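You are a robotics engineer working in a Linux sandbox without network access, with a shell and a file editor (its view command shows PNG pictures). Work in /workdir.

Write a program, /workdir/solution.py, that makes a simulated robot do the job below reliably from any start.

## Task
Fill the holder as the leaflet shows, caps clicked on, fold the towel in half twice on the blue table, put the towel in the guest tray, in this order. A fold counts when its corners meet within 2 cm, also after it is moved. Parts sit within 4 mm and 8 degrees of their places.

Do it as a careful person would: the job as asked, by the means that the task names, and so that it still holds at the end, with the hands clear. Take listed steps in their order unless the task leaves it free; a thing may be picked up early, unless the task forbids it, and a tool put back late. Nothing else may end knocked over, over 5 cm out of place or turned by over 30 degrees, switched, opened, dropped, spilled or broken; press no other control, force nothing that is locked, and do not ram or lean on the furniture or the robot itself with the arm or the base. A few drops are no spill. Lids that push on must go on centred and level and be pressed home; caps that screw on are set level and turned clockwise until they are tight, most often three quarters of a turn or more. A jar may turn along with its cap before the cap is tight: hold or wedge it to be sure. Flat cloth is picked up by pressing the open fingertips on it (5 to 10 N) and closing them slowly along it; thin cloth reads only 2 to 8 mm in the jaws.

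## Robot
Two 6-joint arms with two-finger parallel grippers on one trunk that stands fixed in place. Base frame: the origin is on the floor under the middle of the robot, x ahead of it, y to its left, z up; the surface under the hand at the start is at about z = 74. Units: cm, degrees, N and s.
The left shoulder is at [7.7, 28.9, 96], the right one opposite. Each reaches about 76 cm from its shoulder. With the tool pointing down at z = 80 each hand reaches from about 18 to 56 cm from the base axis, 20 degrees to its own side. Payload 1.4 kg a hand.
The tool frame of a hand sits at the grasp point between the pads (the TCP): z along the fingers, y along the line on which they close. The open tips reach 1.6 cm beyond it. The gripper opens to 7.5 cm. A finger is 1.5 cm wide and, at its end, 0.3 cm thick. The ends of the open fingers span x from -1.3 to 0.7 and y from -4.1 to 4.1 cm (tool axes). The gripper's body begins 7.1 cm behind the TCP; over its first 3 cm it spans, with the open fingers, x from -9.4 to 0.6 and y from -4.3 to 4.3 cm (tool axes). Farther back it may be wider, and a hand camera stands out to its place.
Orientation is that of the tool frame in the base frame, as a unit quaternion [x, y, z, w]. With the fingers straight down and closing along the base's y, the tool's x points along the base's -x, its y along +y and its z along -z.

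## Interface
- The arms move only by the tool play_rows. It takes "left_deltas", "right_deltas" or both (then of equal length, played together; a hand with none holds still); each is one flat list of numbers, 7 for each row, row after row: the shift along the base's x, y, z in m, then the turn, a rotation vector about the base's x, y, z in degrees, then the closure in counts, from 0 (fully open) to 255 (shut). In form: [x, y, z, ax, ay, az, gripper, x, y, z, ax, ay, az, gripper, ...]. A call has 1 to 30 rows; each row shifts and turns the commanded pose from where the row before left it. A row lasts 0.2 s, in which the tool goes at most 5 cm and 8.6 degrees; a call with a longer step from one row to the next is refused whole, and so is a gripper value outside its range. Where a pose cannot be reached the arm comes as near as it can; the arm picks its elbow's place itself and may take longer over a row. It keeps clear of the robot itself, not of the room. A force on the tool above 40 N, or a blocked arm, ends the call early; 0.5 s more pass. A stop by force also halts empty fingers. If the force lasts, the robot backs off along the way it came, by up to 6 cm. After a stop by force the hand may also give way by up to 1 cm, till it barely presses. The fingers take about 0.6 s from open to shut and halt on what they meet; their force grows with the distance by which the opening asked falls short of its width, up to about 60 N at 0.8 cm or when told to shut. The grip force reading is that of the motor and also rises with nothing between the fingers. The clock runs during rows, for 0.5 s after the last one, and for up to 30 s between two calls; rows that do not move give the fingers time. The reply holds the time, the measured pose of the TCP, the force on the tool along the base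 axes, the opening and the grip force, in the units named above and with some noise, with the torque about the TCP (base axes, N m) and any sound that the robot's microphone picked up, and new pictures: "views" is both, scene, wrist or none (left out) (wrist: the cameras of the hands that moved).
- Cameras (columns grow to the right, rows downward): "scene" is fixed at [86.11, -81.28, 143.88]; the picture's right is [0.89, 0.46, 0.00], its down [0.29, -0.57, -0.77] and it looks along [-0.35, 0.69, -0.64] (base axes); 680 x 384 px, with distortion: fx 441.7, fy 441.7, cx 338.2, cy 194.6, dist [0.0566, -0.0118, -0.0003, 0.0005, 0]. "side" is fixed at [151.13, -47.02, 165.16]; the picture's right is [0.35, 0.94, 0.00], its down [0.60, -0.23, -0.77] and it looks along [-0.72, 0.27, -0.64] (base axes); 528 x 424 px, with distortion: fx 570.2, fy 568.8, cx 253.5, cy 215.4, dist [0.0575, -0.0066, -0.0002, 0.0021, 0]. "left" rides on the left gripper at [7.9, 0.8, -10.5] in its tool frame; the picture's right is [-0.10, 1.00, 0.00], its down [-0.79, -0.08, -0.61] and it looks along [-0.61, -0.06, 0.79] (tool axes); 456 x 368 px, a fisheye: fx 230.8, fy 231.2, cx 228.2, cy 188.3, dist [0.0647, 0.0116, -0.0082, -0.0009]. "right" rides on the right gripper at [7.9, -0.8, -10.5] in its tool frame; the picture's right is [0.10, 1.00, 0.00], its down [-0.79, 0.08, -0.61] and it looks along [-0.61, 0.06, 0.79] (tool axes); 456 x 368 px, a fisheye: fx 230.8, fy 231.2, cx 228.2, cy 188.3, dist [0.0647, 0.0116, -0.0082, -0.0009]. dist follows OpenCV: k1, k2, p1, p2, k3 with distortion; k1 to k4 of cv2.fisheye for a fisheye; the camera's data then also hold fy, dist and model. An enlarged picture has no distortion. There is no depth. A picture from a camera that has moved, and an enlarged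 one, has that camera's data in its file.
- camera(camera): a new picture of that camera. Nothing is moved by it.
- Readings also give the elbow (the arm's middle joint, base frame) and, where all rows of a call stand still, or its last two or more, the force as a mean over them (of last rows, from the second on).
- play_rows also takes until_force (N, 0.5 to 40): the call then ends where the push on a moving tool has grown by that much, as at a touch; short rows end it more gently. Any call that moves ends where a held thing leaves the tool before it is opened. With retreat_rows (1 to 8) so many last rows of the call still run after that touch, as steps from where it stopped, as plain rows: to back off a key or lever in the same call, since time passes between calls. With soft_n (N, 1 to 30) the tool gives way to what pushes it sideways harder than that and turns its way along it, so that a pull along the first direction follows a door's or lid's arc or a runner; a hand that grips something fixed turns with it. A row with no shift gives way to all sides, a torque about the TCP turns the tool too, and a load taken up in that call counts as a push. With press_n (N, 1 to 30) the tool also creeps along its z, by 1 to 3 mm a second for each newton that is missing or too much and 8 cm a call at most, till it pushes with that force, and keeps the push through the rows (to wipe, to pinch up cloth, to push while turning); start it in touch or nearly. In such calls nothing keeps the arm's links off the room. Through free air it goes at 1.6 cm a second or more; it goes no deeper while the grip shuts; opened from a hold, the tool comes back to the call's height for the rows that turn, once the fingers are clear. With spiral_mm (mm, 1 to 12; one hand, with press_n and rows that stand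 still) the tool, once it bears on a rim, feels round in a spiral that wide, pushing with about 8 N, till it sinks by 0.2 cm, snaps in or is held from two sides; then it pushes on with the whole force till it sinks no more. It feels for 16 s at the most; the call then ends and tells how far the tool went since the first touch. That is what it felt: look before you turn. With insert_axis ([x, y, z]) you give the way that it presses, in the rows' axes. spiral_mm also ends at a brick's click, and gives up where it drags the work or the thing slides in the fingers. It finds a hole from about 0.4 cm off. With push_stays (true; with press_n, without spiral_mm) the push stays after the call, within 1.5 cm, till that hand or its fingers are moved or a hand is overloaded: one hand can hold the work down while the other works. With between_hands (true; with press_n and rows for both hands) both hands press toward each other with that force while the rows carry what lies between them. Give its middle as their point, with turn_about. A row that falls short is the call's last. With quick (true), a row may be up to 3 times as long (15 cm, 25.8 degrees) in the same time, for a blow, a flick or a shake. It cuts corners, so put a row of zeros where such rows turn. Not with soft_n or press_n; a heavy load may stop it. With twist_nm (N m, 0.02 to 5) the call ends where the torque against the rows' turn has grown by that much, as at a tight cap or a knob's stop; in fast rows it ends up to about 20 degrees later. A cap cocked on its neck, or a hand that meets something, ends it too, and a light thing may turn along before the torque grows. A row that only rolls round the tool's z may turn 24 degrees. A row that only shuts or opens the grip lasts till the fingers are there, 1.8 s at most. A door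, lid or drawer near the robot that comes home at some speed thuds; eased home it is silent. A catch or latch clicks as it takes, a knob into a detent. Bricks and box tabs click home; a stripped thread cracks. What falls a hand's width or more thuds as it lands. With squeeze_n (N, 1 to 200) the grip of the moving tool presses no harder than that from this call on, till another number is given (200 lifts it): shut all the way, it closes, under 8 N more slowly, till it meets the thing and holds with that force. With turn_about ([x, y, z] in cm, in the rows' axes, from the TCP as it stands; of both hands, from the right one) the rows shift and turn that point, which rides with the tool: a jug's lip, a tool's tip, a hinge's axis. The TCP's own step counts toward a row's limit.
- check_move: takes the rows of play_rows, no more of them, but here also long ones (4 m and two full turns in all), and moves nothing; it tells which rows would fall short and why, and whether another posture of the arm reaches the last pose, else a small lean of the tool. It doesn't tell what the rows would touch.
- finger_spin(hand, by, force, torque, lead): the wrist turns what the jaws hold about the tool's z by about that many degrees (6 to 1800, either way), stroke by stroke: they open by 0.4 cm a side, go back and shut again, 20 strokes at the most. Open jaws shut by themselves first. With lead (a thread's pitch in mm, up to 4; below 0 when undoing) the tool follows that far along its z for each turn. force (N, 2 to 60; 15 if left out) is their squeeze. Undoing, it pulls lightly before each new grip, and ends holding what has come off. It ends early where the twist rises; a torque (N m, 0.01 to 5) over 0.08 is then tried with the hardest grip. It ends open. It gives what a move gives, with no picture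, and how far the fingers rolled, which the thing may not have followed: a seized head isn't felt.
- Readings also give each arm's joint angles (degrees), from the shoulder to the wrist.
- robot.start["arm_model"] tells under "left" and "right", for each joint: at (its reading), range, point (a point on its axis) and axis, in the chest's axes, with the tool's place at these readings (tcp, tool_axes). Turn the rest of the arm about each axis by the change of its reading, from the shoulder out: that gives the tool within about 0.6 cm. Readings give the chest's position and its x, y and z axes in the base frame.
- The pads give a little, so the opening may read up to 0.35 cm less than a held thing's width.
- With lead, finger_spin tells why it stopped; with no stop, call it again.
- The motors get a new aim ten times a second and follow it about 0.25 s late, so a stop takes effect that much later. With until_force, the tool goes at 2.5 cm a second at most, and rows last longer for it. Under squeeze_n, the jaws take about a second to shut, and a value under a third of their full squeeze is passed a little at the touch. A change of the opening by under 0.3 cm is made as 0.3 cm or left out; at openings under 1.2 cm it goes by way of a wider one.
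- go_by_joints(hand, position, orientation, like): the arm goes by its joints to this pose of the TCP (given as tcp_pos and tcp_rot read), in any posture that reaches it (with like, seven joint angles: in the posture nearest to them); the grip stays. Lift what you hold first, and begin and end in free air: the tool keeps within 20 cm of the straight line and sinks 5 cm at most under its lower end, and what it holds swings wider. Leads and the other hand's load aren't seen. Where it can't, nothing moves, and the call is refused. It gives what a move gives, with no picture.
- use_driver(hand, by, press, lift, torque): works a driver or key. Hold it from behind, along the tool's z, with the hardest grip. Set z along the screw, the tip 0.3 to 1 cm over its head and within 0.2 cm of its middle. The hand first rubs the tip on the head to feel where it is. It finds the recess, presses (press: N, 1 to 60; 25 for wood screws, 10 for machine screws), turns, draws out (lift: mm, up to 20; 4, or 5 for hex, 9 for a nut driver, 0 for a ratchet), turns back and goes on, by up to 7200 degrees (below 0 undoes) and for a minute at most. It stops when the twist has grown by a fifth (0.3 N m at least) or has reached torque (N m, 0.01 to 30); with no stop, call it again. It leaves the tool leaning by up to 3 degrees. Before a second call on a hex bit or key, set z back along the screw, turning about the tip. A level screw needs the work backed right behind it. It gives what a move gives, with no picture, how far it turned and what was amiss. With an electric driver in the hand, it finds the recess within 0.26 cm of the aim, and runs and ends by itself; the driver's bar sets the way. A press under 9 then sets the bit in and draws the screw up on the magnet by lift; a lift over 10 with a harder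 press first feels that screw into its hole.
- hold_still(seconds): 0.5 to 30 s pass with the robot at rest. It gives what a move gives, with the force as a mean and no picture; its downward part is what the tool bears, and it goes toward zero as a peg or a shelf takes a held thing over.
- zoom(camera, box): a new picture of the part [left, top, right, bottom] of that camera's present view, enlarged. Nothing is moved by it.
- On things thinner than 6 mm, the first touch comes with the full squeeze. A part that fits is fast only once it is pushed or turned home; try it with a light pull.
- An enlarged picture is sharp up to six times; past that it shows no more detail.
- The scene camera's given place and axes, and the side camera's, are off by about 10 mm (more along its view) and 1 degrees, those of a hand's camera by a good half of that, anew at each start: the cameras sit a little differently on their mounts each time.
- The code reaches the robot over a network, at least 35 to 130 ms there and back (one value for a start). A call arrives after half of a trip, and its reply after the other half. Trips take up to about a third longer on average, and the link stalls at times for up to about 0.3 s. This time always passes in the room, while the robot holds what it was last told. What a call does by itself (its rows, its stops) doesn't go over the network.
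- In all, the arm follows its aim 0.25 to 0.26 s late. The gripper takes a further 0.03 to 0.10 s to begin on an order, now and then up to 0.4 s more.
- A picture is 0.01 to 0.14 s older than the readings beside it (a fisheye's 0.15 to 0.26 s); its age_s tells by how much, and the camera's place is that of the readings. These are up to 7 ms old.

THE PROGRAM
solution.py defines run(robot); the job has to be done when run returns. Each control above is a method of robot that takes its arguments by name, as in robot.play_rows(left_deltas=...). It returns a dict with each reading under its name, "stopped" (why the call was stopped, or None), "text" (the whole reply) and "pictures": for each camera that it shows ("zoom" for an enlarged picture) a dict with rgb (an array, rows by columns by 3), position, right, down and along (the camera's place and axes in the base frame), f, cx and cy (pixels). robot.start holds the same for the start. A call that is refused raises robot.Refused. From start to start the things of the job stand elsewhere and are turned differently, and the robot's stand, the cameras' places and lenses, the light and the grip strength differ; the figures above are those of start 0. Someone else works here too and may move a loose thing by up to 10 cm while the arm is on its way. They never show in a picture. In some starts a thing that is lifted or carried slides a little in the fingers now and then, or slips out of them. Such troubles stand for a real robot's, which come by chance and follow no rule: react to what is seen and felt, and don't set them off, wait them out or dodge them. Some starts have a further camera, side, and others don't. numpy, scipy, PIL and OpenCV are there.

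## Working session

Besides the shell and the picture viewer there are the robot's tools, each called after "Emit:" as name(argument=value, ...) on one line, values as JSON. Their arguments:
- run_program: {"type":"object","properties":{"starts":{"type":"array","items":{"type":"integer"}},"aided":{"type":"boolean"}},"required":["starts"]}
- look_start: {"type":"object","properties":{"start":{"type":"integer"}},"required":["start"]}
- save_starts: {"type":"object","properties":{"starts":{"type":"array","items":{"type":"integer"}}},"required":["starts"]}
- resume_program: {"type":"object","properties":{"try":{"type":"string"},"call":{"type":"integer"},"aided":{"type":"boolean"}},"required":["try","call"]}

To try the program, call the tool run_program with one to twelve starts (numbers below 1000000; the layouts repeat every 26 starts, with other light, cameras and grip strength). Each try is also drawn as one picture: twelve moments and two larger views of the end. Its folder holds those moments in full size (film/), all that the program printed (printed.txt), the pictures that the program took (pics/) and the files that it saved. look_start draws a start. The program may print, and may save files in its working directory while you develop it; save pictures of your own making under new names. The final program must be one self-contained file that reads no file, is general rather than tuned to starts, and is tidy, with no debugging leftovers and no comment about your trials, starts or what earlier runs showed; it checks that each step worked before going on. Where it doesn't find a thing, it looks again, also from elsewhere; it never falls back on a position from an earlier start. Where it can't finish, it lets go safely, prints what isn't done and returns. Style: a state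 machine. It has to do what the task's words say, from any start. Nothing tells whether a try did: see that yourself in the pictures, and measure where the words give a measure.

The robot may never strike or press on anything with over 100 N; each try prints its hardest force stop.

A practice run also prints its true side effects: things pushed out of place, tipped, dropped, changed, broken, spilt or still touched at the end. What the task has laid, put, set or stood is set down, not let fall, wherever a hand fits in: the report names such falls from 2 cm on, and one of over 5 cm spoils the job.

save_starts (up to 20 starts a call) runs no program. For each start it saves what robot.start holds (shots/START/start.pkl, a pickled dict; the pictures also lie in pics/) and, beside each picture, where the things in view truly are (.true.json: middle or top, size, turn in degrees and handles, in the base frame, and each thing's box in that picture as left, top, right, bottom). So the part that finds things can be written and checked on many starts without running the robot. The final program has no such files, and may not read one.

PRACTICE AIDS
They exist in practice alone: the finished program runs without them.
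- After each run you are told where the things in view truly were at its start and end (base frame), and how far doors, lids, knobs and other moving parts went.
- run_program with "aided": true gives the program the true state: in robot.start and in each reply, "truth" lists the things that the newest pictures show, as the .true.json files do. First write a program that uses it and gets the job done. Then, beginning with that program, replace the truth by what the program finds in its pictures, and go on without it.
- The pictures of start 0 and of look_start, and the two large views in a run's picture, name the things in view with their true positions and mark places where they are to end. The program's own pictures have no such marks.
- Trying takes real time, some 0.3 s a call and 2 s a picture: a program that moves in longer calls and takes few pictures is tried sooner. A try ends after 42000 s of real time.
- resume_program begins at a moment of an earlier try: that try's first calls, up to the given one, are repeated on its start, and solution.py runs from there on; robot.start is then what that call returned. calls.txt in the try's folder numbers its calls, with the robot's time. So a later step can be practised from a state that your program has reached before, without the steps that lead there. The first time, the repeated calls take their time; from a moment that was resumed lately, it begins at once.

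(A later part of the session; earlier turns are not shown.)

```bash
cd /workdir && cat src/e_arm.py src/f_holder.py
```

```text
# ---------------------------------------------------------------------------------------------
# Arms: shapes, routes and moves in true (calibrated) poses
# ---------------------------------------------------------------------------------------------

FULL_OPENING = 7.5
CEILING = TABLE_Z + 8.8
ROW_UNITS = np.array([100, 100, 100, 1, 1, 1])
# Degrees by which each joint's command must turn to take up the play that friction leaves.
PLAY = np.array([0.35, 0.7, 0.7, 0.7, 0.6, 0.6])


def hand_balls(opening, side):
    """Balls (x, y, z, radius in tool axes) that fill the fingers, the gripper's body and the camera."""
    balls = [(8.6, 0.75 * side, -12, 1.6)] + [(x, 0, -12.2, 0.8) for x in (0, 2, 4, 6)]
    balls += [(-4.4, 0, z, 3.0) for z in (-11, -14, -17)]
    balls += [(x, y, -7.9, 1.4) for x in (-8.4, -5.8, -3.2, -0.7) for y in (-2.8, 0, 2.8)]
    for z, back in ((1.3, -0.5), (0.4, -1.4), (-0.7, -2.3), (-2, -3.2), (-3.6, -4.6), (-5.4, -8.6)):
        radius = max(0.3, 0.17 + 0.13 * (1.6 - z))
        for x in np.linspace(0.65 - radius, back + radius, int((0.65 - back) / 1.6) + 2):
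            balls += [(x, sign * (opening / 2 + radius), z, radius) for sign in (-1, 1)]
    return np.array(balls, float)


def closure_for(opening):
    return 255 * (1 - opening / FULL_OPENING)


def eased(count):
    """Shares of a way for so many rows, gentle at both ends."""
    share = np.arange(count + 1) / count
    return share + 0.6 * share * (1 - share) * (2 * share - 1)


class Link:
    """The connection to the robot, with its newest readings."""

    def __init__(self, robot):
        self.robot = robot
        self.readings = dict(robot.start)
        self.snaps = 0

    def call(self, control, **arguments):
        try:
            reply = getattr(self.robot, control)(**arguments)
        except self.robot.Refused as refusal:
            raise Trouble(f'{control} was refused: {refusal}') from refusal
        self.readings.update(reply)
        self.snaps += 'snap' in str(reply.get('heard'))
        return reply

    def play(self, rows, **options):
        """Plays rows for one arm or both; gives the reply of the last call."""
        count = max(len(part) for part in rows.values())
        for start in range(0, count, 30):
            deltas = {f'{arm.hand}_deltas': [float(value) for value in np.ravel(part[start:start + 30])]
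                      for arm, part in rows.items()}
            reply = self.call('play_rows', **deltas, **options)
            for arm, part in rows.items():
                arm.follow(np.array(part[start:start + 30], float), reply['stopped'] or '')
            if reply['stopped']:
                break
        return reply


class Arm:
    def __init__(self, hand, link, scene):
        self.hand, self.link, self.scene = hand, link, scene
        self.calibration = scene.calibration
        self.linkage = self.calibration.linkages[hand]
        self.closure, self.misses = 0.0, 0
        self.drift = np.eye(4)
        self.command, self.lag, self.sense = self.read_pose, np.zeros(6), np.ones(6)
        self.load = self.grasp = self.other = None

    def reading(self, name):
        return self.link.readings[f'{self.hand}_{name}']

    @property
    def angles(self):
        return self.linkage.angles(self.reading('joint angles'))

    @property
    def gap(self):
        return self.reading('finger_gap')

    @property
    def read_pose(self):
        pose = shift(self.reading('tcp_pos'))
        pose[:3, :3] = Rotation.from_quat(self.reading('tcp_rot')).as_matrix()
        return pose

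    @property
    def pose(self):
        """Where the tool truly is."""
        error = self.calibration.true_links(self.hand, self.angles)[6] @ inverse(self.linkage.tool(self.angles))
        return self.drift @ error @ self.read_pose

    def follow(self, rows, stopped):
        """Keeps track of the commanded pose and closure through rows that have been played."""
        way = [self.command]
        for row in rows:
            way += [stepped(way[-1], row[:6] * ROW_UNITS * share) for share in (0.25, 0.5, 0.75, 1)]
        self.command, self.closure = way[-1], rows[-1, 6]
        if "row's line" in stopped:
            self.command = min(way, key=lambda pose: norm(place(pose) - place(self.read_pose)))
        elif stopped:
            self.command = self.read_pose

    def catch_up(self):
        """In free air the tool rests near its command; where it does not, the command was misjudged."""
        step = difference(self.command, self.read_pose)
        astray = norm(step[:3]) > 0.9 or norm(step[3:]) > 3
        if astray:
            self.command = self.read_pose
        return astray

    def heading_to(self, point):
        return azimuth(point - self.linkage.base)

    def reach(self, poses):
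        """Joint readings for true poses, and the slack that they leave."""
        return self.calibration.angles_for(self.hand, inverse(self.drift) @ poses)

    def balls(self, angles, opening, loaded=True, as_read=False):
        """Centres and radii of balls that fill the forearm, the hand and its load."""
        links = self.linkage.links(angles) if as_read else self.drift @ self.calibration.true_links(self.hand, angles)
        parts = [(2, np.array([[x, 0, 5, 3.8] for x in (0, 8, 16, 24)], float)),
                 (3, np.array([[0, 0, 0, 4], [5, 0, -7.4, 3.2]])), (6, hand_balls(opening, self.linkage.side))]
        if loaded and self.load is not None:
            heights = (0.85,) if self.load.kind == CAP else (1.2, 3.5, 5.8)
            parts.append((6, np.c_[carry(self.grasp, np.outer(heights, UP)), np.full(len(heights), 1.7)]))
        centres = np.concatenate([carry(links[..., link, :, :], balls[:, :3]) for link, balls in parts], -2)
        return centres, np.concatenate([balls[:, 3] for _, balls in parts])

    def body_room(self, angles, opening, guard=0.9):
        """Clearance from the robot's body, truly and as the robot's own guard reckons it."""
        centres, radii = self.balls(angles, opening)
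        guarded = body_gap(self.balls(angles, opening, as_read=True)[0]) - guard
        return (np.minimum(body_gap(centres), guarded) - radii).min(-1)

    def room(self, angles):
        """Clearance in transit: above all loose things, and away from the leaflet and the robot."""
        centres, radii = self.balls(angles, self.gap)
        theirs, their_radii = self.other.balls(self.other.angles, self.other.gap)
        theirs, their_radii = theirs[their_radii > 1.3], their_radii[their_radii > 1.3]
        gap = np.minimum(centres[..., 2] - CEILING, self.scene.gap(centres, self.scene.things) - 1)
        gap = np.minimum(gap, (norm(centres[..., None, :] - theirs) - their_radii).min(-1) - 2)
        return np.minimum((gap - radii).min(-1), self.body_room(angles, self.gap))

    def route(self, goal):
        """Joint waypoints from here to the goal angles that keep clear of everything."""
        start, shares = self.angles, np.linspace(0, 1, 13)[:, None]
        needed = min(0.8, *(self.room(np.array([start, goal])) - 0.4))
        if self.room(start + (goal - start) * shares).min() >= needed:
            return [start, goal]
        middle = self.calibration.true_links(self.hand, (start + goal) / 2)[6]
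        heading, vias = self.heading_to(place(middle)), []
        for out, up, tilt in grid([0, -8, 8, -16, 16], [0, 4, 8, 14, 20], [0, 15, 35]):
            via, slack = self.reach(stepped(middle, np.r_[level(heading) * out + UP * up, level(heading - 90) * tilt]))
            if slack > 1:
                vias.append(via)
        for via in sorted(vias, key=lambda via: norm(via - start) + norm(via - goal)):
            if self.room(np.r_[start + (via - start) * shares, via + (goal - via) * shares]).min() >= needed:
                return [start, via, goal]
        raise Trouble(f'the {self.hand} arm has no free route')

    def rows(self, read_poses, opening=None):
        """Rows that lead through these poses (as read); the fingers go to the opening on the way."""
        steps = difference(read_poses[:-1], read_poses[1:]) / ROW_UNITS
        closure = self.closure if opening is None else closure_for(opening)
        return np.c_[steps, np.full(len(steps), closure)]

    @staticmethod
    def row_count(read_poses, speed):
        """How many rows a finely sampled way needs at this speed (cm a row)."""
        steps = difference(read_poses[:-1], read_poses[1:])
        longest = np.maximum(norm(steps[:, :3]) / min(speed, 4.6), norm(steps[:, 3:]) / 8).max()
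        return int(np.ceil(1.32 * longest * len(steps) + 1e-6))

    def play(self, rows, **options):
        """Plays rows; a stop that was not asked for is trouble."""
        reply = self.link.play({self: rows}, **options)
        stopped = reply['stopped'] or ''
        if stopped and ('left the tool' in stopped or 'until_force' not in options):
            raise Trouble(f'the {self.hand} arm stopped: {stopped}')
        return reply

    def travel(self, goal, opening=None):
        """Goes through free air to a pose above the loose things."""
        self.drift = np.eye(4)
        angles, slack = self.reach(goal)
        if slack < -1:
            raise Trouble(f'the {self.hand} arm cannot reach that pose')
        self.lag = np.zeros(6)
        self.catch_up()
        self.pass_through(np.array(self.route(angles)), opening)
        if self.catch_up():
            self.line(goal)

    def pass_through(self, waypoints, opening):
        way = np.r_[0, np.cumsum(norm(np.diff(waypoints, axis=0)) + 1e-6)]
        ahead = difference(self.linkage.tool(waypoints[0]), self.command)

        def poses(shares):
            angles = np.stack([np.interp(shares * way[-1], way, joint) for joint in waypoints.T], -1)
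            return np.array([stepped(pose, ahead * (1 - share)) for pose, share in zip(self.linkage.tool(angles), shares)])

        self.play(self.rows(poses(eased(self.row_count(poses(np.linspace(0, 1, 41)), 4.6))), opening))

    def aim_for(self, goal):
        """The joint angles to command for a true pose, given the lag that friction was seen to leave."""
        angles, slack = self.reach(goal)
        if np.min(slack) < -4:
            raise Trouble(f'the {self.hand} arm cannot reach that pose')
        return angles + self.lag

    def leg(self, start, end, speed):
        return between(start, end, eased(self.row_count(np.array([start, end]), speed)))[1:]

    def line_rows(self, goal, speed=2.5, opening=None):
        poses = self.leg(self.command, self.linkage.tool(self.aim_for(goal)), speed)
        return self.rows(np.concatenate([[self.command], poses]), opening)

    def line(self, goal, speed=2.5, opening=None, **options):
        return self.play(self.line_rows(goal, speed, opening), **options)

    def pass_by(self, goals):
        """Goes through true poses that lie close together, one to a row."""
        return self.play(self.rows(np.concatenate([[self.command], self.linkage.tool(self.aim_for(np.array(goals)))])))

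    def approach(self, goal, speed=2.0):
        """Comes down to a pose with each joint turning its usual way at the end, so that its lag repeats."""
        now, angles = self.linkage.solve(self.command)[0], self.aim_for(goal)
        if not self.lag.any():
            self.sense = np.sign(angles - self.aim_for(raised(goal, 1.0)))
            self.sense[[0, 4, 5]] = 1, -1, 1
        via, end = self.linkage.tool(np.array([angles - self.sense * np.maximum(self.sense * (angles - now), PLAY), angles]))
        self.play(self.rows(np.concatenate([[self.command], self.leg(self.command, via, 2), [via], self.leg(via, end, speed)])))
        if norm(self.miss(goal)) > 1.6:
            raise Trouble(f'something holds the {self.hand} arm back')
        self.lag = angles - self.reach(self.pose)[0]

    def miss(self, goal):
        return place(self.pose) - place(goal)

    def bearing(self, goal, point, force):
        """The command at which the tool, in this true pose, bears down on one of its points with a force."""
        angles = self.aim_for(goal)
        return self.linkage.tool(angles + self.linkage.strain(angles, carry(self.linkage.tool(angles), point), -force * UP))

    def push(self, start, point, forces):
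        """From the command `start`, at which it just touches, the tool bears down on a point with these forces."""
        angles = self.linkage.solve(start)[0]
        strain = self.linkage.strain(angles, carry(start @ inverse(self.pose), point), -UP)
        count = self.row_count(self.linkage.tool(angles + np.outer(np.linspace(*forces, 5), strain)), 1.2)
        poses = self.linkage.tool(angles + np.outer(np.linspace(*forces, count + 1), strain))
        return self.play(self.rows(np.concatenate([[self.command], poses[1:]])))

    def grip(self, opening, rows=1, **options):
        closures = np.linspace(self.closure, closure_for(opening), rows + 1)[1:]
        return self.play(np.c_[np.zeros((rows, 6)), closures], **options)

    def lifted(self, pose, opening, loaded=True):
        """The pose straight above this one at which hand and load are over the loose things."""
        balls = hand_balls(opening, self.linkage.side)
        lowest = (carry(pose, balls[:, :3])[..., 2] - balls[:, 3]).min(-1)
        if loaded and self.load is not None:
            lowest = np.minimum(lowest, place(pose @ self.grasp)[..., 2] - 0.5)
        return raised(pose, np.maximum(CEILING + 1.0 - lowest, 0))

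    def rise(self, speed=2.5):
        """Straight up out of the work, as far as needed and as far as the arm can."""
        pose = self.pose
        way = between(pose, self.lifted(pose, self.gap), np.linspace(0, 1, 11))
        way = way[:max(1, np.argmin(np.r_[self.reach(way)[1] > -2, False]))]
        if norm(place(way[-1]) - place(pose)) > 0.5:
            self.line(way[-1], speed)

    def park(self):
        side = self.linkage.side
        home = tool_pose([20, 50 * side, 100], 55 * side, 15)
        if norm(place(self.pose) - place(home)) > 4:
            self.rise()
            self.travel(home)

    def look(self):
        """Takes a picture with the hand's camera and lets the scene take it in."""
        picture = self.link.call('camera', camera=self.hand)['pictures'][self.hand]
        return self.take_in(picture)

    def take_in(self, picture):
        calibration = self.calibration
        view = self.scene.view(self.hand, picture, self.angles)
        self.drift = np.eye(4)
        if self.gap > FULL_OPENING - 0.05:
            calibration.add_fingertips(view, self.read_pose)
        covers = [] if self.load is None else hulls_of(view, shape_of(self.load.kind), self.pose @ self.grasp)
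        view.seen = self.scene.observe(view, covers)
        calibration.aim(view)
        drift = twist(calibration.values[calibration.blocks[self.hand][calibration.DRIFT]])
        self.drift = view.pose @ drift @ inverse(view.pose)
        return view


# ---------------------------------------------------------------------------------------------
< truncated lines 306-314 >
...HT = np.array([-0.26, 0, 0.965])
CAP_SEAT = 6.2
# Where the load is first set on a rim, along and across the hand's heading: a soft wrist slides it ahead.
STARTS = ((-0.22, 0, 0), (-0.22, 0.3, 0), (-0.22, -0.3, 0))


def in_sight(poses, target):
    """Whether the hand's camera sees the target past the robot's body."""
    return body_gap(np.linspace(place(poses @ shift(CAMERA_ON_TOOL)), target, 16, axis=-2)).min(-1) > 0.5


def viewpoints(arm, target, distances=(22, 28, 35)):
    """Free poses, with their joint angles, from which the hand's camera sees the target past the fingers."""
    swivel, tilt, roll, distance = grid([-70, -35, 0, 35, 70], [-30, -15, 0, 20, 40], [-45, 0, 45], distances).T
    poses = tool_pose(target, arm.heading_to(target) + swivel, tilt, roll)
    poses = poses @ shift(-CAMERA_ON_TOOL - np.outer(distance, FREE_SIGHT))
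    angles, slack = arm.reach(poses)
    poses, angles = poses[slack > 4], angles[slack > 4]
    free = (arm.room(angles) > 1.5) & in_sight(poses, target)
    return poses[free], angles[free]


def look_at(arm, target, distances=(22, 28, 35), novelty=1.0, steep=0.0):
    """Looks at a point from a posture that is near at hand yet unlike the earlier ones."""
    poses, angles = viewpoints(arm, target, distances)
    earlier = np.array([shot[1] for shot in arm.calibration.shots[arm.hand]])
    news = norm((angles[:, None] - earlier) * (1.5, 1.5, 1.5, 1, 1, 0.6)).min(1)
    slant = np.degrees(np.arccos(unit(place(poses @ shift(CAMERA_ON_TOOL)) - target)[:, 2]))
    for index in np.argsort(0.3 * norm(angles - arm.angles) - novelty * np.minimum(news, 70) + steep * slant)[:3]:
        try:
            arm.route(angles[index])
        except Trouble:
            continue
        arm.travel(poses[index], FULL_OPENING if arm.load is None else None)
        return arm.look()
    return None


def look_with_either(arms, target, novelty, steep=0.0):
    """A picture of a point by the hand that is better placed for it, or none."""
    for arm in sorted(arms, key=lambda arm: abs(norm(target[:2] - arm.linkage.base[:2]) - 25)):
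        if len(viewpoints(arm, target)[0]) or norm(place(arm.other.pose) - target) < 35:
            arm.other.park()
            arm.rise()
            view = look_at(arm, target, (28, 34, 40) if steep else (22, 28, 35), novelty, steep)
            if view:
                return [view]
    return []


def grasp_on(kind, slant):
    """The tool's pose in a thing's axes: a bottle is held by its far end, a cap with the very tips."""
    flip = 180.0 * (abs(slant) > 90)
    slant = wrap(slant - flip)
    sine, cosine = np.sin(np.radians(slant)), np.cos(np.radians(slant))
    if kind == CAP:
        height, back = 0.4 + 0.65 * abs(sine) + 1.6 * cosine, 0.9 * sine
    else:
        height, back = np.where(abs(slant) > 47, 4.9, 4.3), 0.55 * sine
    middle = middle_of(kind)
    return shift(middle) @ turn(1, flip) @ tool_pose(np.stack([-back, 0 * back, height], -1) - middle, 0, slant)


def stances(arm, foot, attitude, heading=None):
    """Headings and attitudes under which a thing can be gripped; a thing yet to be laid points away."""
    around = arm.heading_to(foot) + SWIVELS
    if attitude != 90:
        return grid(np.r_[around, 0, 90 * arm.linkage.side], [attitude])
    if heading is None:
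        return np.r_[grid(around[abs(SWIVELS) < 80], [90]), grid(around[abs(SWIVELS) > 100], [-90])]
    return np.array([[heading, 90], [heading + 180, -90]])


def grasp_options(arms, kind, foot, margin, skip, attitude=0, heading=None):
    """For each hand and slant, the cheapest stance in which the hand can come down on a thing here."""
    options = {}
    for arm in arms:
        choices = np.array([(slant, *stance) for slant in SLANTS for stance in stances(arm, foot, attitude, heading)
                            if TILT_RANGE[0] <= wrap(slant - stance[1]) <= TILT_RANGE[1]])
        slant, headings, attitudes = choices.T
        poses = resting(kind, foot, headings, attitudes) @ grasp_on(kind, slant)
        rise = CEILING + 1.5 - foot[2] if foot[2] < CEILING - 3 else 4.5
        angles, slack = arm.reach(raised(poses, np.linspace(0, 1, 5)[:, None] * rise))
        slack = np.minimum(slack[:3].min(0), slack.min(0) + 1.2)
        usable = np.flatnonzero(slack > 0.6)
        if not len(usable):
            continue
        opening = width_of(kind) + margin
        centres, radii = arm.balls(angles[:, usable], opening, loaded=False)
        things = np.minimum(arm.scene.gap(centres, skip), centres[..., 2] - TABLE_Z + 0.2 + 9 * (radii < 1.3)) - radii
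        things = things.min((0, 2))
        body, least = (arm.body_room(angles[:, usable], opening, guard).min(0) for guard in (0.9, 0.2))
        towel = (arm.scene.heap_gap(centres[0]) - radii).min(-1)
        costs = (1.5 / np.clip(things, 0.1, 2.5) + 0.5 / np.clip(body, 0.1, 2) + 12 * np.clip(0.1 - body, 0, 1)
                 + 0.8 * np.clip(1 - towel, 0, 4)
                 + 6 / np.clip(slack[usable], 1, 12) + abs(wrap(slant - attitudes)[usable] - 5) / 25
                 + abs(wrap(headings[usable] - arm.heading_to(foot))) / 90
                 + 6 * ~in_sight(raised(poses[usable], 2.0), foot + UP))
        for index in np.argsort(-costs):
            if things[index] > 0.3 and least[index] > 0.1:
                options[arm, slant[usable[index]]] = (costs[index], choices[usable[index], 1:])
    return options


class Carry:
    """One way to take a thing from where it rests to a target: hand, slant and both stances."""

    def __init__(self, thing, key, pick, target, put, final):
        self.thing, (self.arm, self.slant), self.target, self.final = thing, key, target, final
        self.cost, self.pick, self.put = pick[0] + put[0], pick[1], put[1]
        self.setbacks, self.snaps = 0, self.arm.link.snaps

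    @property
    def snapped(self):
        return self.thing.kind == CAP and self.final and self.arm.link.snaps > self.snaps


def pick_options(arms, thing):
    scene = arms[0].scene
    return grasp_options(arms, thing.kind, scene.foot(thing), 2.4, [thing], thing.attitude, scene.heading(thing))


def cheapest_carry(thing, picks, target, puts, final=False):
    carries = [Carry(thing, key, picks[key], target, puts[key], final) for key in picks if key in puts]
    return min(carries, key=lambda way: way.cost, default=None)


def relay(arms, thing, picks, puts=None, attitude=0):
    """A carry to a free place on the table; with `puts`, one from which another grasp reaches the goal."""
    scene = arms[0].scene
    spots = grid(np.arange(24, 66, 3), np.arange(-30, 60, 3), [TABLE_Z])
    room = np.minimum(scene.gap(spots + UP, [thing]), scene.heap_gap(spots + UP)) - 2.5 * (attitude == 90)
    free = (room > 3.5) & (scene.inset(spots) > 5)
    awkward = -2 * np.minimum(room, 7)
    for options in (picks, puts) if puts else (picks,):
        usual = [abs(norm(spots[:, :2] - arm.linkage.base[:2]) - (26 if attitude else 42 + 0.3 * slant))
                 for arm, slant in options if attitude or abs(slant) < 90]
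        awkward = awkward + np.maximum(np.min(usual or [0], 0), 2 if attitude else 6)
    best, tried = None, []
    for target in spots[free][np.argsort(awkward[free])]:
        if all(norm(target - other) > 4 for other in tried):
            tried.append(target)
            there = grasp_options(arms, thing.kind, target, 2.4, [thing], attitude)
            way = cheapest_carry(thing, picks, target, there)
            onward = cheapest_carry(thing, there, None, puts) if puts else way
            if way and onward and (best is None or way.cost + onward.cost < best.cost):
                way.cost += onward.cost
                best = way
        if len(tried) >= (8 if best else 30):
            break
    return best


def plan_carry(arms, thing, target, bottle):
    """The best next carry of a thing toward its target: straight there, or by way of the table."""
    picks, puts = pick_options(arms, thing), grasp_options(arms, thing.kind, target, 1.0, [thing, bottle])
    if not picks or not puts:
        return None
    way = cheapest_carry(thing, picks, target, puts, True)
    if way is None or way.cost > 14:
        other = relay(arms, thing, picks, puts)
        way = other if way is None or (other and other.cost < way.cost - 2) else way
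    if way is None and thing.attitude:
        way = relay(arms, thing, picks) or relay(arms, thing, picks, puts, 90) or relay(arms, thing, picks, None, 90)
    return way


def pick_up(way):
    """Comes down on a thing, looking on the way, grips it and lifts it."""
    arm, thing, scene = way.arm, way.thing, way.arm.scene
    opening, planned = width_of(thing.kind) + 2.4, scene.foot(thing)
    lay, attitude = scene.heading(thing), thing.attitude
    nominal = grasp_on(thing.kind, way.slant)

    def grasp():
        turned = wrap(scene.heading(thing) - lay) * (attitude == 90)
        moved = norm(scene.foot(thing) - planned) > 1.5 or abs(turned) > 20 or thing.attitude != attitude
        if moved or thing not in scene.things:
            raise Trouble(f'the {NAMES[thing.kind]} is not as it was seen before')
        return resting(thing.kind, scene.foot(thing), way.pick[0] + turned, way.pick[1]) @ nominal

    arm.other.park()
    views = [] if in_sight(raised(grasp(), 2.0), planned + UP) else [look_at(arm, planned, novelty=0)]
    arm.travel(arm.lifted(grasp(), opening), opening)
    views.append(arm.look())
    arm.approach(raised(grasp(), 3.5 if attitude == 90 else 2.0))
    views.append(arm.look())
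    if not any(view and scene.shows(view, thing) for view in views):
        scene.lose(thing, planned)
    arm.approach(grasp(), 1.0)
    arm.look()
    if norm(arm.miss(grasp())) > 0.25:
        arm.line(grasp())
    arm.grip(0, squeeze_n=45 if thing.kind == CAP else 30)
    if abs(arm.gap - width_of(thing.kind) + 0.15) > 0.5:
        gap = arm.gap
        arm.grip(opening)
        scene.lose(thing, planned)
        raise Trouble(f'the fingers closed to {gap} cm on the {NAMES[thing.kind]}')
    error = difference(np.eye(4), inverse(arm.pose) @ grasp())
    arm.load, arm.grasp = thing, twist(error * (1, 0, 1, 0, 1, 0)) @ inverse(nominal)
    scene.things.remove(thing)
    arm.rise()
    check_load(arm)


def check_load(arm):
    """Looks whether the held thing is still there and whether it has slid down between the fingers."""
    kind, view = arm.load.kind, arm.look()
    if arm.gap < width_of(kind) - 0.9:
        raise Trouble(f'the {NAMES[kind]} has left the fingers')
    held = arm.pose @ arm.grasp
    freedom = np.c_[[-UP, 0.02 * arm.pose[:3, 1]], np.zeros((2, 3))]
    fits = [fit_outline(view, shape_of(kind), raised(held, -slide), freedom, 0.5) for slide in (0, 0.6, 1.2)]
    pose, quality, spread = max(fits, key=lambda fit: np.linalg.eigvalsh(fit[2])[0])
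    slide = held[2, 3] - pose[2, 3]
    plain_to_see = unit(view.eye - place(held))[2] < 0.9 and quality > 0.25 and np.linalg.eigvalsh(spread)[0] > 3
    if plain_to_see and 0.25 < abs(slide) < 1.5:
        arm.grasp = inverse(arm.pose) @ raised(held, -slide)


def let_go(arm, margin=1.0):
    arm.grip(width_of(arm.load.kind) + margin)
    arm.load = None


def load_foot(arm):
    return place(arm.pose @ arm.grasp)


def bring(way, target):
    """Carries the load over a target, which may change with each look. Gives the pose at an offset from it."""
    arm, planned = way.arm, target()

    def over(offset):
        if norm(target() - planned) > 2:
            raise Trouble('the holder has been moved')
        return resting(arm.load.kind, target() + offset, *way.put) @ inverse(arm.grasp)

    arm.travel(arm.lifted(over(3.5 * UP), arm.gap))
    check_load(arm)
    return over


def set_down(way):
    arm, kind = way.arm, way.thing.kind
    over = bring(way, lambda: way.target)
    arm.approach(over(1.5 * UP))
    arm.line(over(-0.3 * UP), 0.5)
    middle = carry(arm.pose @ arm.grasp, middle_of(kind))
    thing = arm.scene.add(kind, middle, 1.3, 1.0, *way.put)
    thing.failures, thing.votes = way.thing.failures, 1
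    let_go(arm, 2.4)
    arm.rise()
    arm.look()


def feel_round(way, pose_at, middle):
    """Bears lightly on the rim and feels round its middle in a growing spiral. Tells whether the load has sunk in.

    The spiral is kept centred against the slide that a soft wrist gives. A cap that sinks far off lies beside the neck.
    """
    arm, heights, ahead, slide, spiral = way.arm, [], level(way.put[0]), 0.0, [0 * UP]
    arm.line(pose_at(0 * UP), 0.4)
    for stroke in range(7):
        miss = load_foot(arm) - middle
        heights.append(miss[2])
        if way.snapped or heights[-1] < np.clip(max(heights) - 0.45, -0.65 + 0.1 * (stroke > 0), -0.38):
            return way.snapped or arm.load.kind != CAP or norm(miss[:2]) < 0.7
        slide = np.clip(slide + 0.7 * (miss - spiral[-1]) @ ahead, -0.8, 0.8)
        turns = stroke + np.arange(1, 7) / 6
        spiral = carry(turn(2, way.put[0]), level(180 - 270 * turns) * (1, 1.5, 0) * (0.3 + 0.1 * turns[:, None]))
        if stroke < 6:
            arm.pass_by([pose_at(offset - slide * ahead) for offset in spiral])
    return False


def fit_in(way, target, depth):
    """Lowers the load into (or over) an opening of this depth. Gives the pose in which it would be home."""
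    arm, over = way.arm, bring(way, target)
    for start in carry(turn(2, way.put[0]), STARTS) + depth * UP:
        arm.approach(over(start + 1.5 * UP))
        arm.look()
        arm.approach(over(start + 0.6 * UP), 0.7)
        sunk = feel_round(way, lambda offset: over(start + offset - 1.1 * UP), target() + depth * UP)
        arm.scene.renew_holder(sigma=0.15)
        if sunk:
            arm.line(over((depth - 1) * UP), 0.5)
            return over(0 * UP)
        arm.line(arm.lifted(over(start + 3 * UP), arm.gap))
        check_load(arm)
    raise Trouble(f'the {NAMES[arm.load.kind]} does not go into its place')


def seat_bottle(way):
    arm, scene, kind = way.arm, way.arm.scene, way.thing.kind
    arm.line(raised(fit_in(way, lambda: scene.hole(kind), HOLDER_TOP - SEAT_Z), -0.1), 0.5)
    scene.add(kind, scene.hole(kind), 2.0, 0.15).seated = True
    let_go(arm)
    arm.rise()
    arm.look()


def press_cap(way, bottle):
    """Sets the cap over the neck and bears down on it, harder and harder, till it snaps."""
    arm, scene = way.arm, way.arm.scene
    fit_in(way, lambda: scene.foot(bottle) + CAP_SEAT * UP, 1.0)
    touching, foot, force = arm.read_pose, load_foot(arm), 0
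    while force < 34 and not way.snapped and norm(load_foot(arm) - foot) < 0.5 + 0.065 * force:
        harder = force + (10 if force == 0 else 5)
        arm.push(touching, foot, (force, harder))
        force = harder
    if force:
        arm.push(touching, foot, (force, 0))
    scene.renew_holder()
    if not way.snapped:
        raise Trouble(f'the cap does not snap onto the {NAMES[bottle.kind]}')
    bottle.capped = True
    let_go(arm)
    arm.rise()
    arm.look()
```

```bash
cd /workdir && head -c 9000 runs/062_start165/log.txt | cut -c1-260; cat runs/062_start165/printed.txt
```

```text
== survey call 0 real 0
1 t3 park>travel>pass_through 9  l [ 17.52  51.85 101.73] F[0.7 0.6 0.1] gap 7.5/0.1 
2 t6 look_at>travel>pass_through 9  r [47.34  5.67 85.56] F[-1.8 -1.5  0.7] gap 7.5/0.0 
3 camera right look_at>_look2>look
4 t8 look_at>travel>pass_through 8  r [ 46.11 -13.96  89.55] F[ 1.2 -0.4 -0.2] gap 7.5/0.1 
5 camera right look_at>_look2>look
6 t13 look_at>travel>pass_through 18  r [50.69  3.36 90.42] F[2.3 1.2 0.6] gap 7.5/0.1 
7 camera right look_at>_look2>look
8 t16 look_at>travel>pass_through 7  r [52.81 -8.89 91.32] F[1.  0.8 0.5] gap 7.5/0.0 
9 camera right look_at>_look2>look
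10 t20 look_at>travel>pass_through 13  r [ 44.33 -30.2   90.98] F[-0.4  0.4 -0.4] gap 7.5/0.0 
11 camera right look_at>_look2>look
12 t24 look_at>travel>pass_through 14  r [43.63  7.31 91.17] F[ 0.5  0.1 -1.8] gap 7.5/0.1 
13 camera right look_at>_look2>look
14 t31 park>travel>pass_through 29  r [ 18.35 -48.46  99.52] F[-1.   0.9 -1. ] gap 7.5/0.1 
15 t34 look_at>travel>pass_through 12  l [40.47 30.04 97.15] F[0.2 0.7 0.4] gap 7.5/0.1 
16 camera left look_at>_look2>look
17 t37 look_at>travel>pass_through 10  l [54.8   5.23 90.37] F[ 0.5 -0.6 -0.5] gap 7.5/0.0 
18 camera left look_at>_look2>look
19 t40 look_at>travel>pass_through 6  l [49.7  21.75 98.33] F[ 0.9 -0.4  0.5] gap 7.5/0.1 
20 camera left look_at>_look2>look
21 t43 look_at>travel>pass_through 9  l [42.4  45.47 93.02] F[2.  1.3 0.3] gap 7.5/0.2 
22 camera left look_at>_look2>look
23 t47 look_at>travel>pass_through 15  l [55.14 15.55 93.98] F[ 0.3 -0.2  0. ] gap 7.5/0.1 
24 camera left look_at>_look2>look
25 t50 look_at>travel>pass_through 5  l [46.08 28.18 93.19] F[0.3 0.4 0. ] gap 7.5/0.1 
26 camera left look_at>_look2>look
   things [(5, [39.3, 43.4], 0.3), (3, [37.8, 41.3], 1.9), (3, [38.1, 40.2], 1.4), (0, [52.0, 17.6], 1.9), (1, [65.5, 29.1], 1.2), (4, [63.6, 39.9], 1.2), (5, [49.0, 36.7], 1.9), (4, [62.2, 38.3], 0.3), (2, [57.4, 20.7], 0.2), (5, [40.2, 27.8], 0.5), (5, [46.3
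== choose call 26 real 56
== search call 26 real 56
27 t52 look_at>travel>pass_through 7  l [47.64 47.79 97.24] F[ 0.  -1.2  0.6] gap 7.5/0.0 
28 camera left look_at>_look2>look
   things [(3, [37.4, 41.3], 1.9), (3, [37.6, 40.3], 2.2), (0, [52.1, 17.7], 1.9), (1, [65.5, 29.1], 1.2), (4, [63.6, 40.0], 1.2), (5, [49.0, 36.7], 2.7), (2, [57.4, 20.6], 0.2), (5, [46.3, 26.7], 0.6), (5, [55.0, 25.6], 0.2), (5, [47.2, 24.3], 0.7), (5, [35.6
== choose call 28 real 60
== search call 28 real 60
29 t54 look_at>travel>pass_through 3  l [52.11 44.48 93.09] F[-2.6 -0.4 -1.3] gap 7.5/0.0 
30 camera left look_at>_look2>look
   things [(3, [37.2, 41.6], 1.9), (3, [37.5, 40.5], 2.2), (0, [52.1, 17.9], 1.9), (1, [65.5, 29.3], 1.2), (4, [63.6, 40.2], 1.2), (5, [48.9, 36.9], 2.7), (2, [57.3, 21.0], 0.2), (5, [47.1, 25.5], 1.4), (5, [55.1, 25.8], 0.2), (5, [47.2, 24.7], 1.5), (5, [35.5
== choose call 30 real 62
== search call 30 real 62
31 t56 look_at>travel>pass_through 1  l [52.2  44.48 92.71] F[-2.2 -0.4  0.4] gap 7.5/0.1 
32 camera left look_at>_look2>look
   things [(3, [37.2, 41.6], 1.9), (3, [37.5, 40.4], 2.2), (0, [52.0, 17.8], 1.9), (1, [65.6, 29.2], 1.2), (4, [63.6, 40.2], 1.2), (5, [48.9, 36.9], 2.7), (2, [57.3, 20.9], 0.2), (5, [47.2, 25.6], 2.2), (5, [55.0, 25.7], 0.2), (5, [47.3, 25.0], 2.3), (5, [35.5
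== choose call 32 real 64
== search call 32 real 64
33 t57 look_at>travel>pass_through 1  l [52.38 44.57 92.72] F[-1.1 -0.3  0.5] gap 7.5/0.1 
34 camera left look_at>_look2>look
   things [(3, [37.1, 41.6], 1.9), (3, [37.4, 40.5], 2.2), (0, [52.0, 17.8], 1.9), (1, [65.5, 29.3], 1.2), (4, [63.6, 40.2], 1.2), (5, [48.9, 36.9], 2.7), (2, [57.3, 20.9], 0.2), (5, [47.2, 25.6], 3.0), (5, [55.0, 25.7], 0.2), (5, [47.2, 25.0], 2.3), (5, [35.5
== choose call 34 real 67
== search call 34 real 67
35 t59 look_at>travel>pass_through 3  l [59.14 42.33 90.84] F[-2.3 -0.6 -0.5] gap 7.5/0.0 
36 camera left look_at>_look2>look
   things [(3, [37.1, 41.6], 1.9), (3, [37.4, 40.5], 2.2), (0, [51.9, 17.7], 1.9), (1, [65.3, 29.3], 1.2), (4, [63.4, 40.2], 1.2), (2, [57.2, 21.0], 0.2), (5, [47.7, 25.7], 3.8), (5, [54.9, 25.7], 0.2), (5, [47.2, 24.9], 2.3), (5, [35.4, 30.5], 0.7), (5, [40.7
== choose call 36 real 69
== search call 36 real 69
37 t61 look_at>travel>pass_through 1  l [56.67 42.05 90.52] F[ 1.5  0.4 -0.2] gap 7.5/0.0 
38 camera left look_at>_look2>look
   things [(3, [37.0, 41.6], 1.9), (3, [37.3, 40.7], 2.2), (0, [52.1, 17.4], 1.9), (1, [65.5, 29.3], 1.2), (4, [63.7, 40.3], 1.2), (2, [57.3, 21.0], 0.2), (5, [47.5, 25.8], 4.6), (5, [55.2, 25.5], 0.2), (5, [47.1, 25.1], 3.1), (5, [35.3, 30.8], 0.7), (5, [40.5
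== choose call 38 real 72
== search call 38 real 72
39 t63 look_at>travel>pass_through 4  l [48.79 52.48 89.97] F[ 1.4  0.3 -0.8] gap 7.5/0.1 
40 camera left look_at>_look2>look
   things [(3, [36.9, 41.7], 1.9), (3, [37.2, 40.8], 2.2), (0, [52.2, 17.5], 1.9), (1, [65.5, 29.4], 1.2), (4, [63.6, 40.4], 1.2), (2, [57.2, 21.1], 0.2), (5, [47.5, 25.9], 5.4), (5, [55.3, 25.5], 0.2), (5, [47.2, 25.2], 3.1), (5, [35.9, 30.3], 1.5), (5, [41.2
== choose call 40 real 74
== search call 40 real 74
41 t65 look_at>travel>pass_through 6  l [56.38 37.46 94.75] F[-0.4 -0.9 -0.7] gap 7.5/0.1 
42 camera left look_at>_look2>look
   things [(3, [36.9, 41.7], 1.9), (3, [37.2, 40.8], 2.2), (0, [52.4, 17.2], 1.9), (1, [65.8, 29.4], 1.2), (4, [63.9, 40.5], 1.2), (2, [57.5, 21.2], 0.2), (5, [47.4, 26.0], 6.2), (5, [55.6, 25.3], 0.2), (5, [47.3, 25.3], 3.9), (5, [35.8, 30.4], 1.5), (5, [40.5
== choose call 42 real 78
== search call 42 real 78
43 t68 look_at>travel>pass_through 5  l [67.95 28.32 91.35] F[-2.5 -0.8 -0.3] gap 7.5/0.0 
44 camera left look_at>_look2>look
   things [(3, [37.0, 41.6], 1.9), (3, [37.2, 40.8], 2.2), (0, [52.5, 17.2], 1.9), (1, [65.8, 29.4], 1.2), (4, [63.9, 40.5], 1.2), (5, [47.5, 26.1], 6.2), (5, [55.7, 25.3], 0.2), (5, [47.2, 25.4], 3.9), (5, [35.8, 30.5], 1.5), (5, [40.3, 26.9], 5.5), (5, [50.2
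== choose call 44 real 81
== search call 44 real 81
45 t70 look_at>travel>pass_through 2  l [63.37 26.14 90.57] F[2.5 0.2 0. ] gap 7.5/0.1 
46 camera left look_at>_look2>look
   things [(3, [37.2, 41.6], 1.9), (3, [37.4, 41.0], 2.2), (0, [52.6, 16.8], 1.9), (1, [66.2, 29.2], 1.2), (4, [64.4, 40.3], 1.2), (5, [47.3, 26.2], 6.2), (5, [56.0, 24.6], 1.0), (5, [47.2, 25.5], 3.9), (5, [35.7, 30.7], 1.5), (5, [40.4, 27.1], 5.5), (5, [50.3
== choose call 46 real 84
== search call 46 real 84
47 t72 look_at>travel>pass_through 4  l [54.59 26.42 98.07] F[-2.1  0.3 -0.6] gap 7.5/0.1 
48 camera left look_at>_look2>look
   things [(3, [37.2, 41.7], 1.9), (3, [37.4, 40.9], 2.2), (0, [52.5, 16.6], 1.9), (1, [66.7, 29.6], 2.0), (4, [64.8, 40.3], 1.2), (5, [47.2, 26.0], 7.0), (5, [56.0, 24.4], 1.0), (5, [47.1, 25.4], 4.7), (5, [40.5, 27.8], 6.3), (5, [50.4, 37.6], 3.0), (2, [56.1
== choose call 48 real 87
== search call 48 real 87
49 t75 look_at>travel>pass_through 6  l [50.88 44.21 92.56] F[ 1.2 -0.1  0. ] gap 7.5/0.0 
50 camera left look_at>_look2>look
   things [(3, [37.0, 41.8], 1.9), (3, [37.3, 40.9], 3.0), (0, [52.7, 16.6], 1.9), (1, [66.8, 29.7], 2.0), (4, [65.4, 40.5], 1.2), (5, [47.1, 26.6], 7.8), (5, [56.1, 24.2], 1.8), (5, [47.2, 25.4], 5.5), (5, [40.6, 27.6], 7.1), (5, [50.1, 38.1], 3.8), (2, [56.3
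== choose call 50 real 90
== search call 50 real 90
51 t78 look_at>travel>pass_through 7  l [64.04 28.95 95.05] F[ 3.2 -0.1 -0.4] gap 7.5/0.0 
52 camera left look_at>_look2>look
   things [(3, [37.0, 41.7], 1.9), (3, [37.3, 40.9], 3.0), (0, [52.8, 16.6], 1.9), (1, [66.8, 29.7], 2.0), (4, [65.4, 40.5], 1.2), (5, [47.1, 26.6], 7.8), (5, [56.2, 24.2], 1.8), (5, [47.3, 25.5], 5.5), (5, [40.6, 27.6], 7.1), (5, [50.2, 38.2], 3.8), (2, [56.3
== choose call 52 real 94
== search call 52 real 94
53 t80 look_at>travel>pass_through 7  l [65.67 48.68 95.16] F[2.6 0.1 0.2] gap 7.5/0.1 
54 camera left look_at>_look2>look
   things [(3, [37.0, 41.7], 1.9), (3, [37.3, 40.9], 3.0), (0, [52.8, 16.6], 1.9), (1, [66.8, 29.8], 2.0), (5, [47.1, 26.6], 7.8), (5, [56.2, 24.3], 1.8), (5, [47.3, 25.5], 5.5), (5, [40.6, 27.6], 7.1), (5, [50.1, 38.2], 3.8), (2, [56.3, 23.7], 1.0), (5, [35.4
== choose call 54 real 97
== search call 54 real 97
55 t83 look_at>travel>pass_through 5  l [60.71 42.36 89.16] F[-1.5 -0.8  0. ] gap 7.5/0.1 
56 camera left look_at>_look2>look
   things [(3, [37.1, 41.7], 1.9), (3, [37.4, 40.9], 3.0), (0, [53.0, 16.4], 1.9), (1, [67.0, 29.5], 2.0), (5, [47.2, 26
Setback in pick: something holds the right arm back.
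Setback in pick: the body wash is not as it was seen before.
Setback in pick: the body wash is not as it was seen before.
Setback in pick: the body wash is not as it was seen before.
Setback in pick: the body wash is not as it was seen before.
Setback in pick: the body wash is not as it was seen before.
Setback in pick: the body wash is not as it was seen before.
Setback in pick: the hair oil is not as it was seen before.
Setback in choose: there is no way to grip the things that are left.
Setback in choose: there is no way to grip the things that are left.
Not done: the shampoo has no cap on.
Not done: the hair oil has no cap on.
Not done: the body wash has no cap on.
Not done: the lotion has no cap on.
Not done: the talc is not in the holder.
Not done: the towel does not lie folded in the tray; 0 of its 2 folds are made.
```

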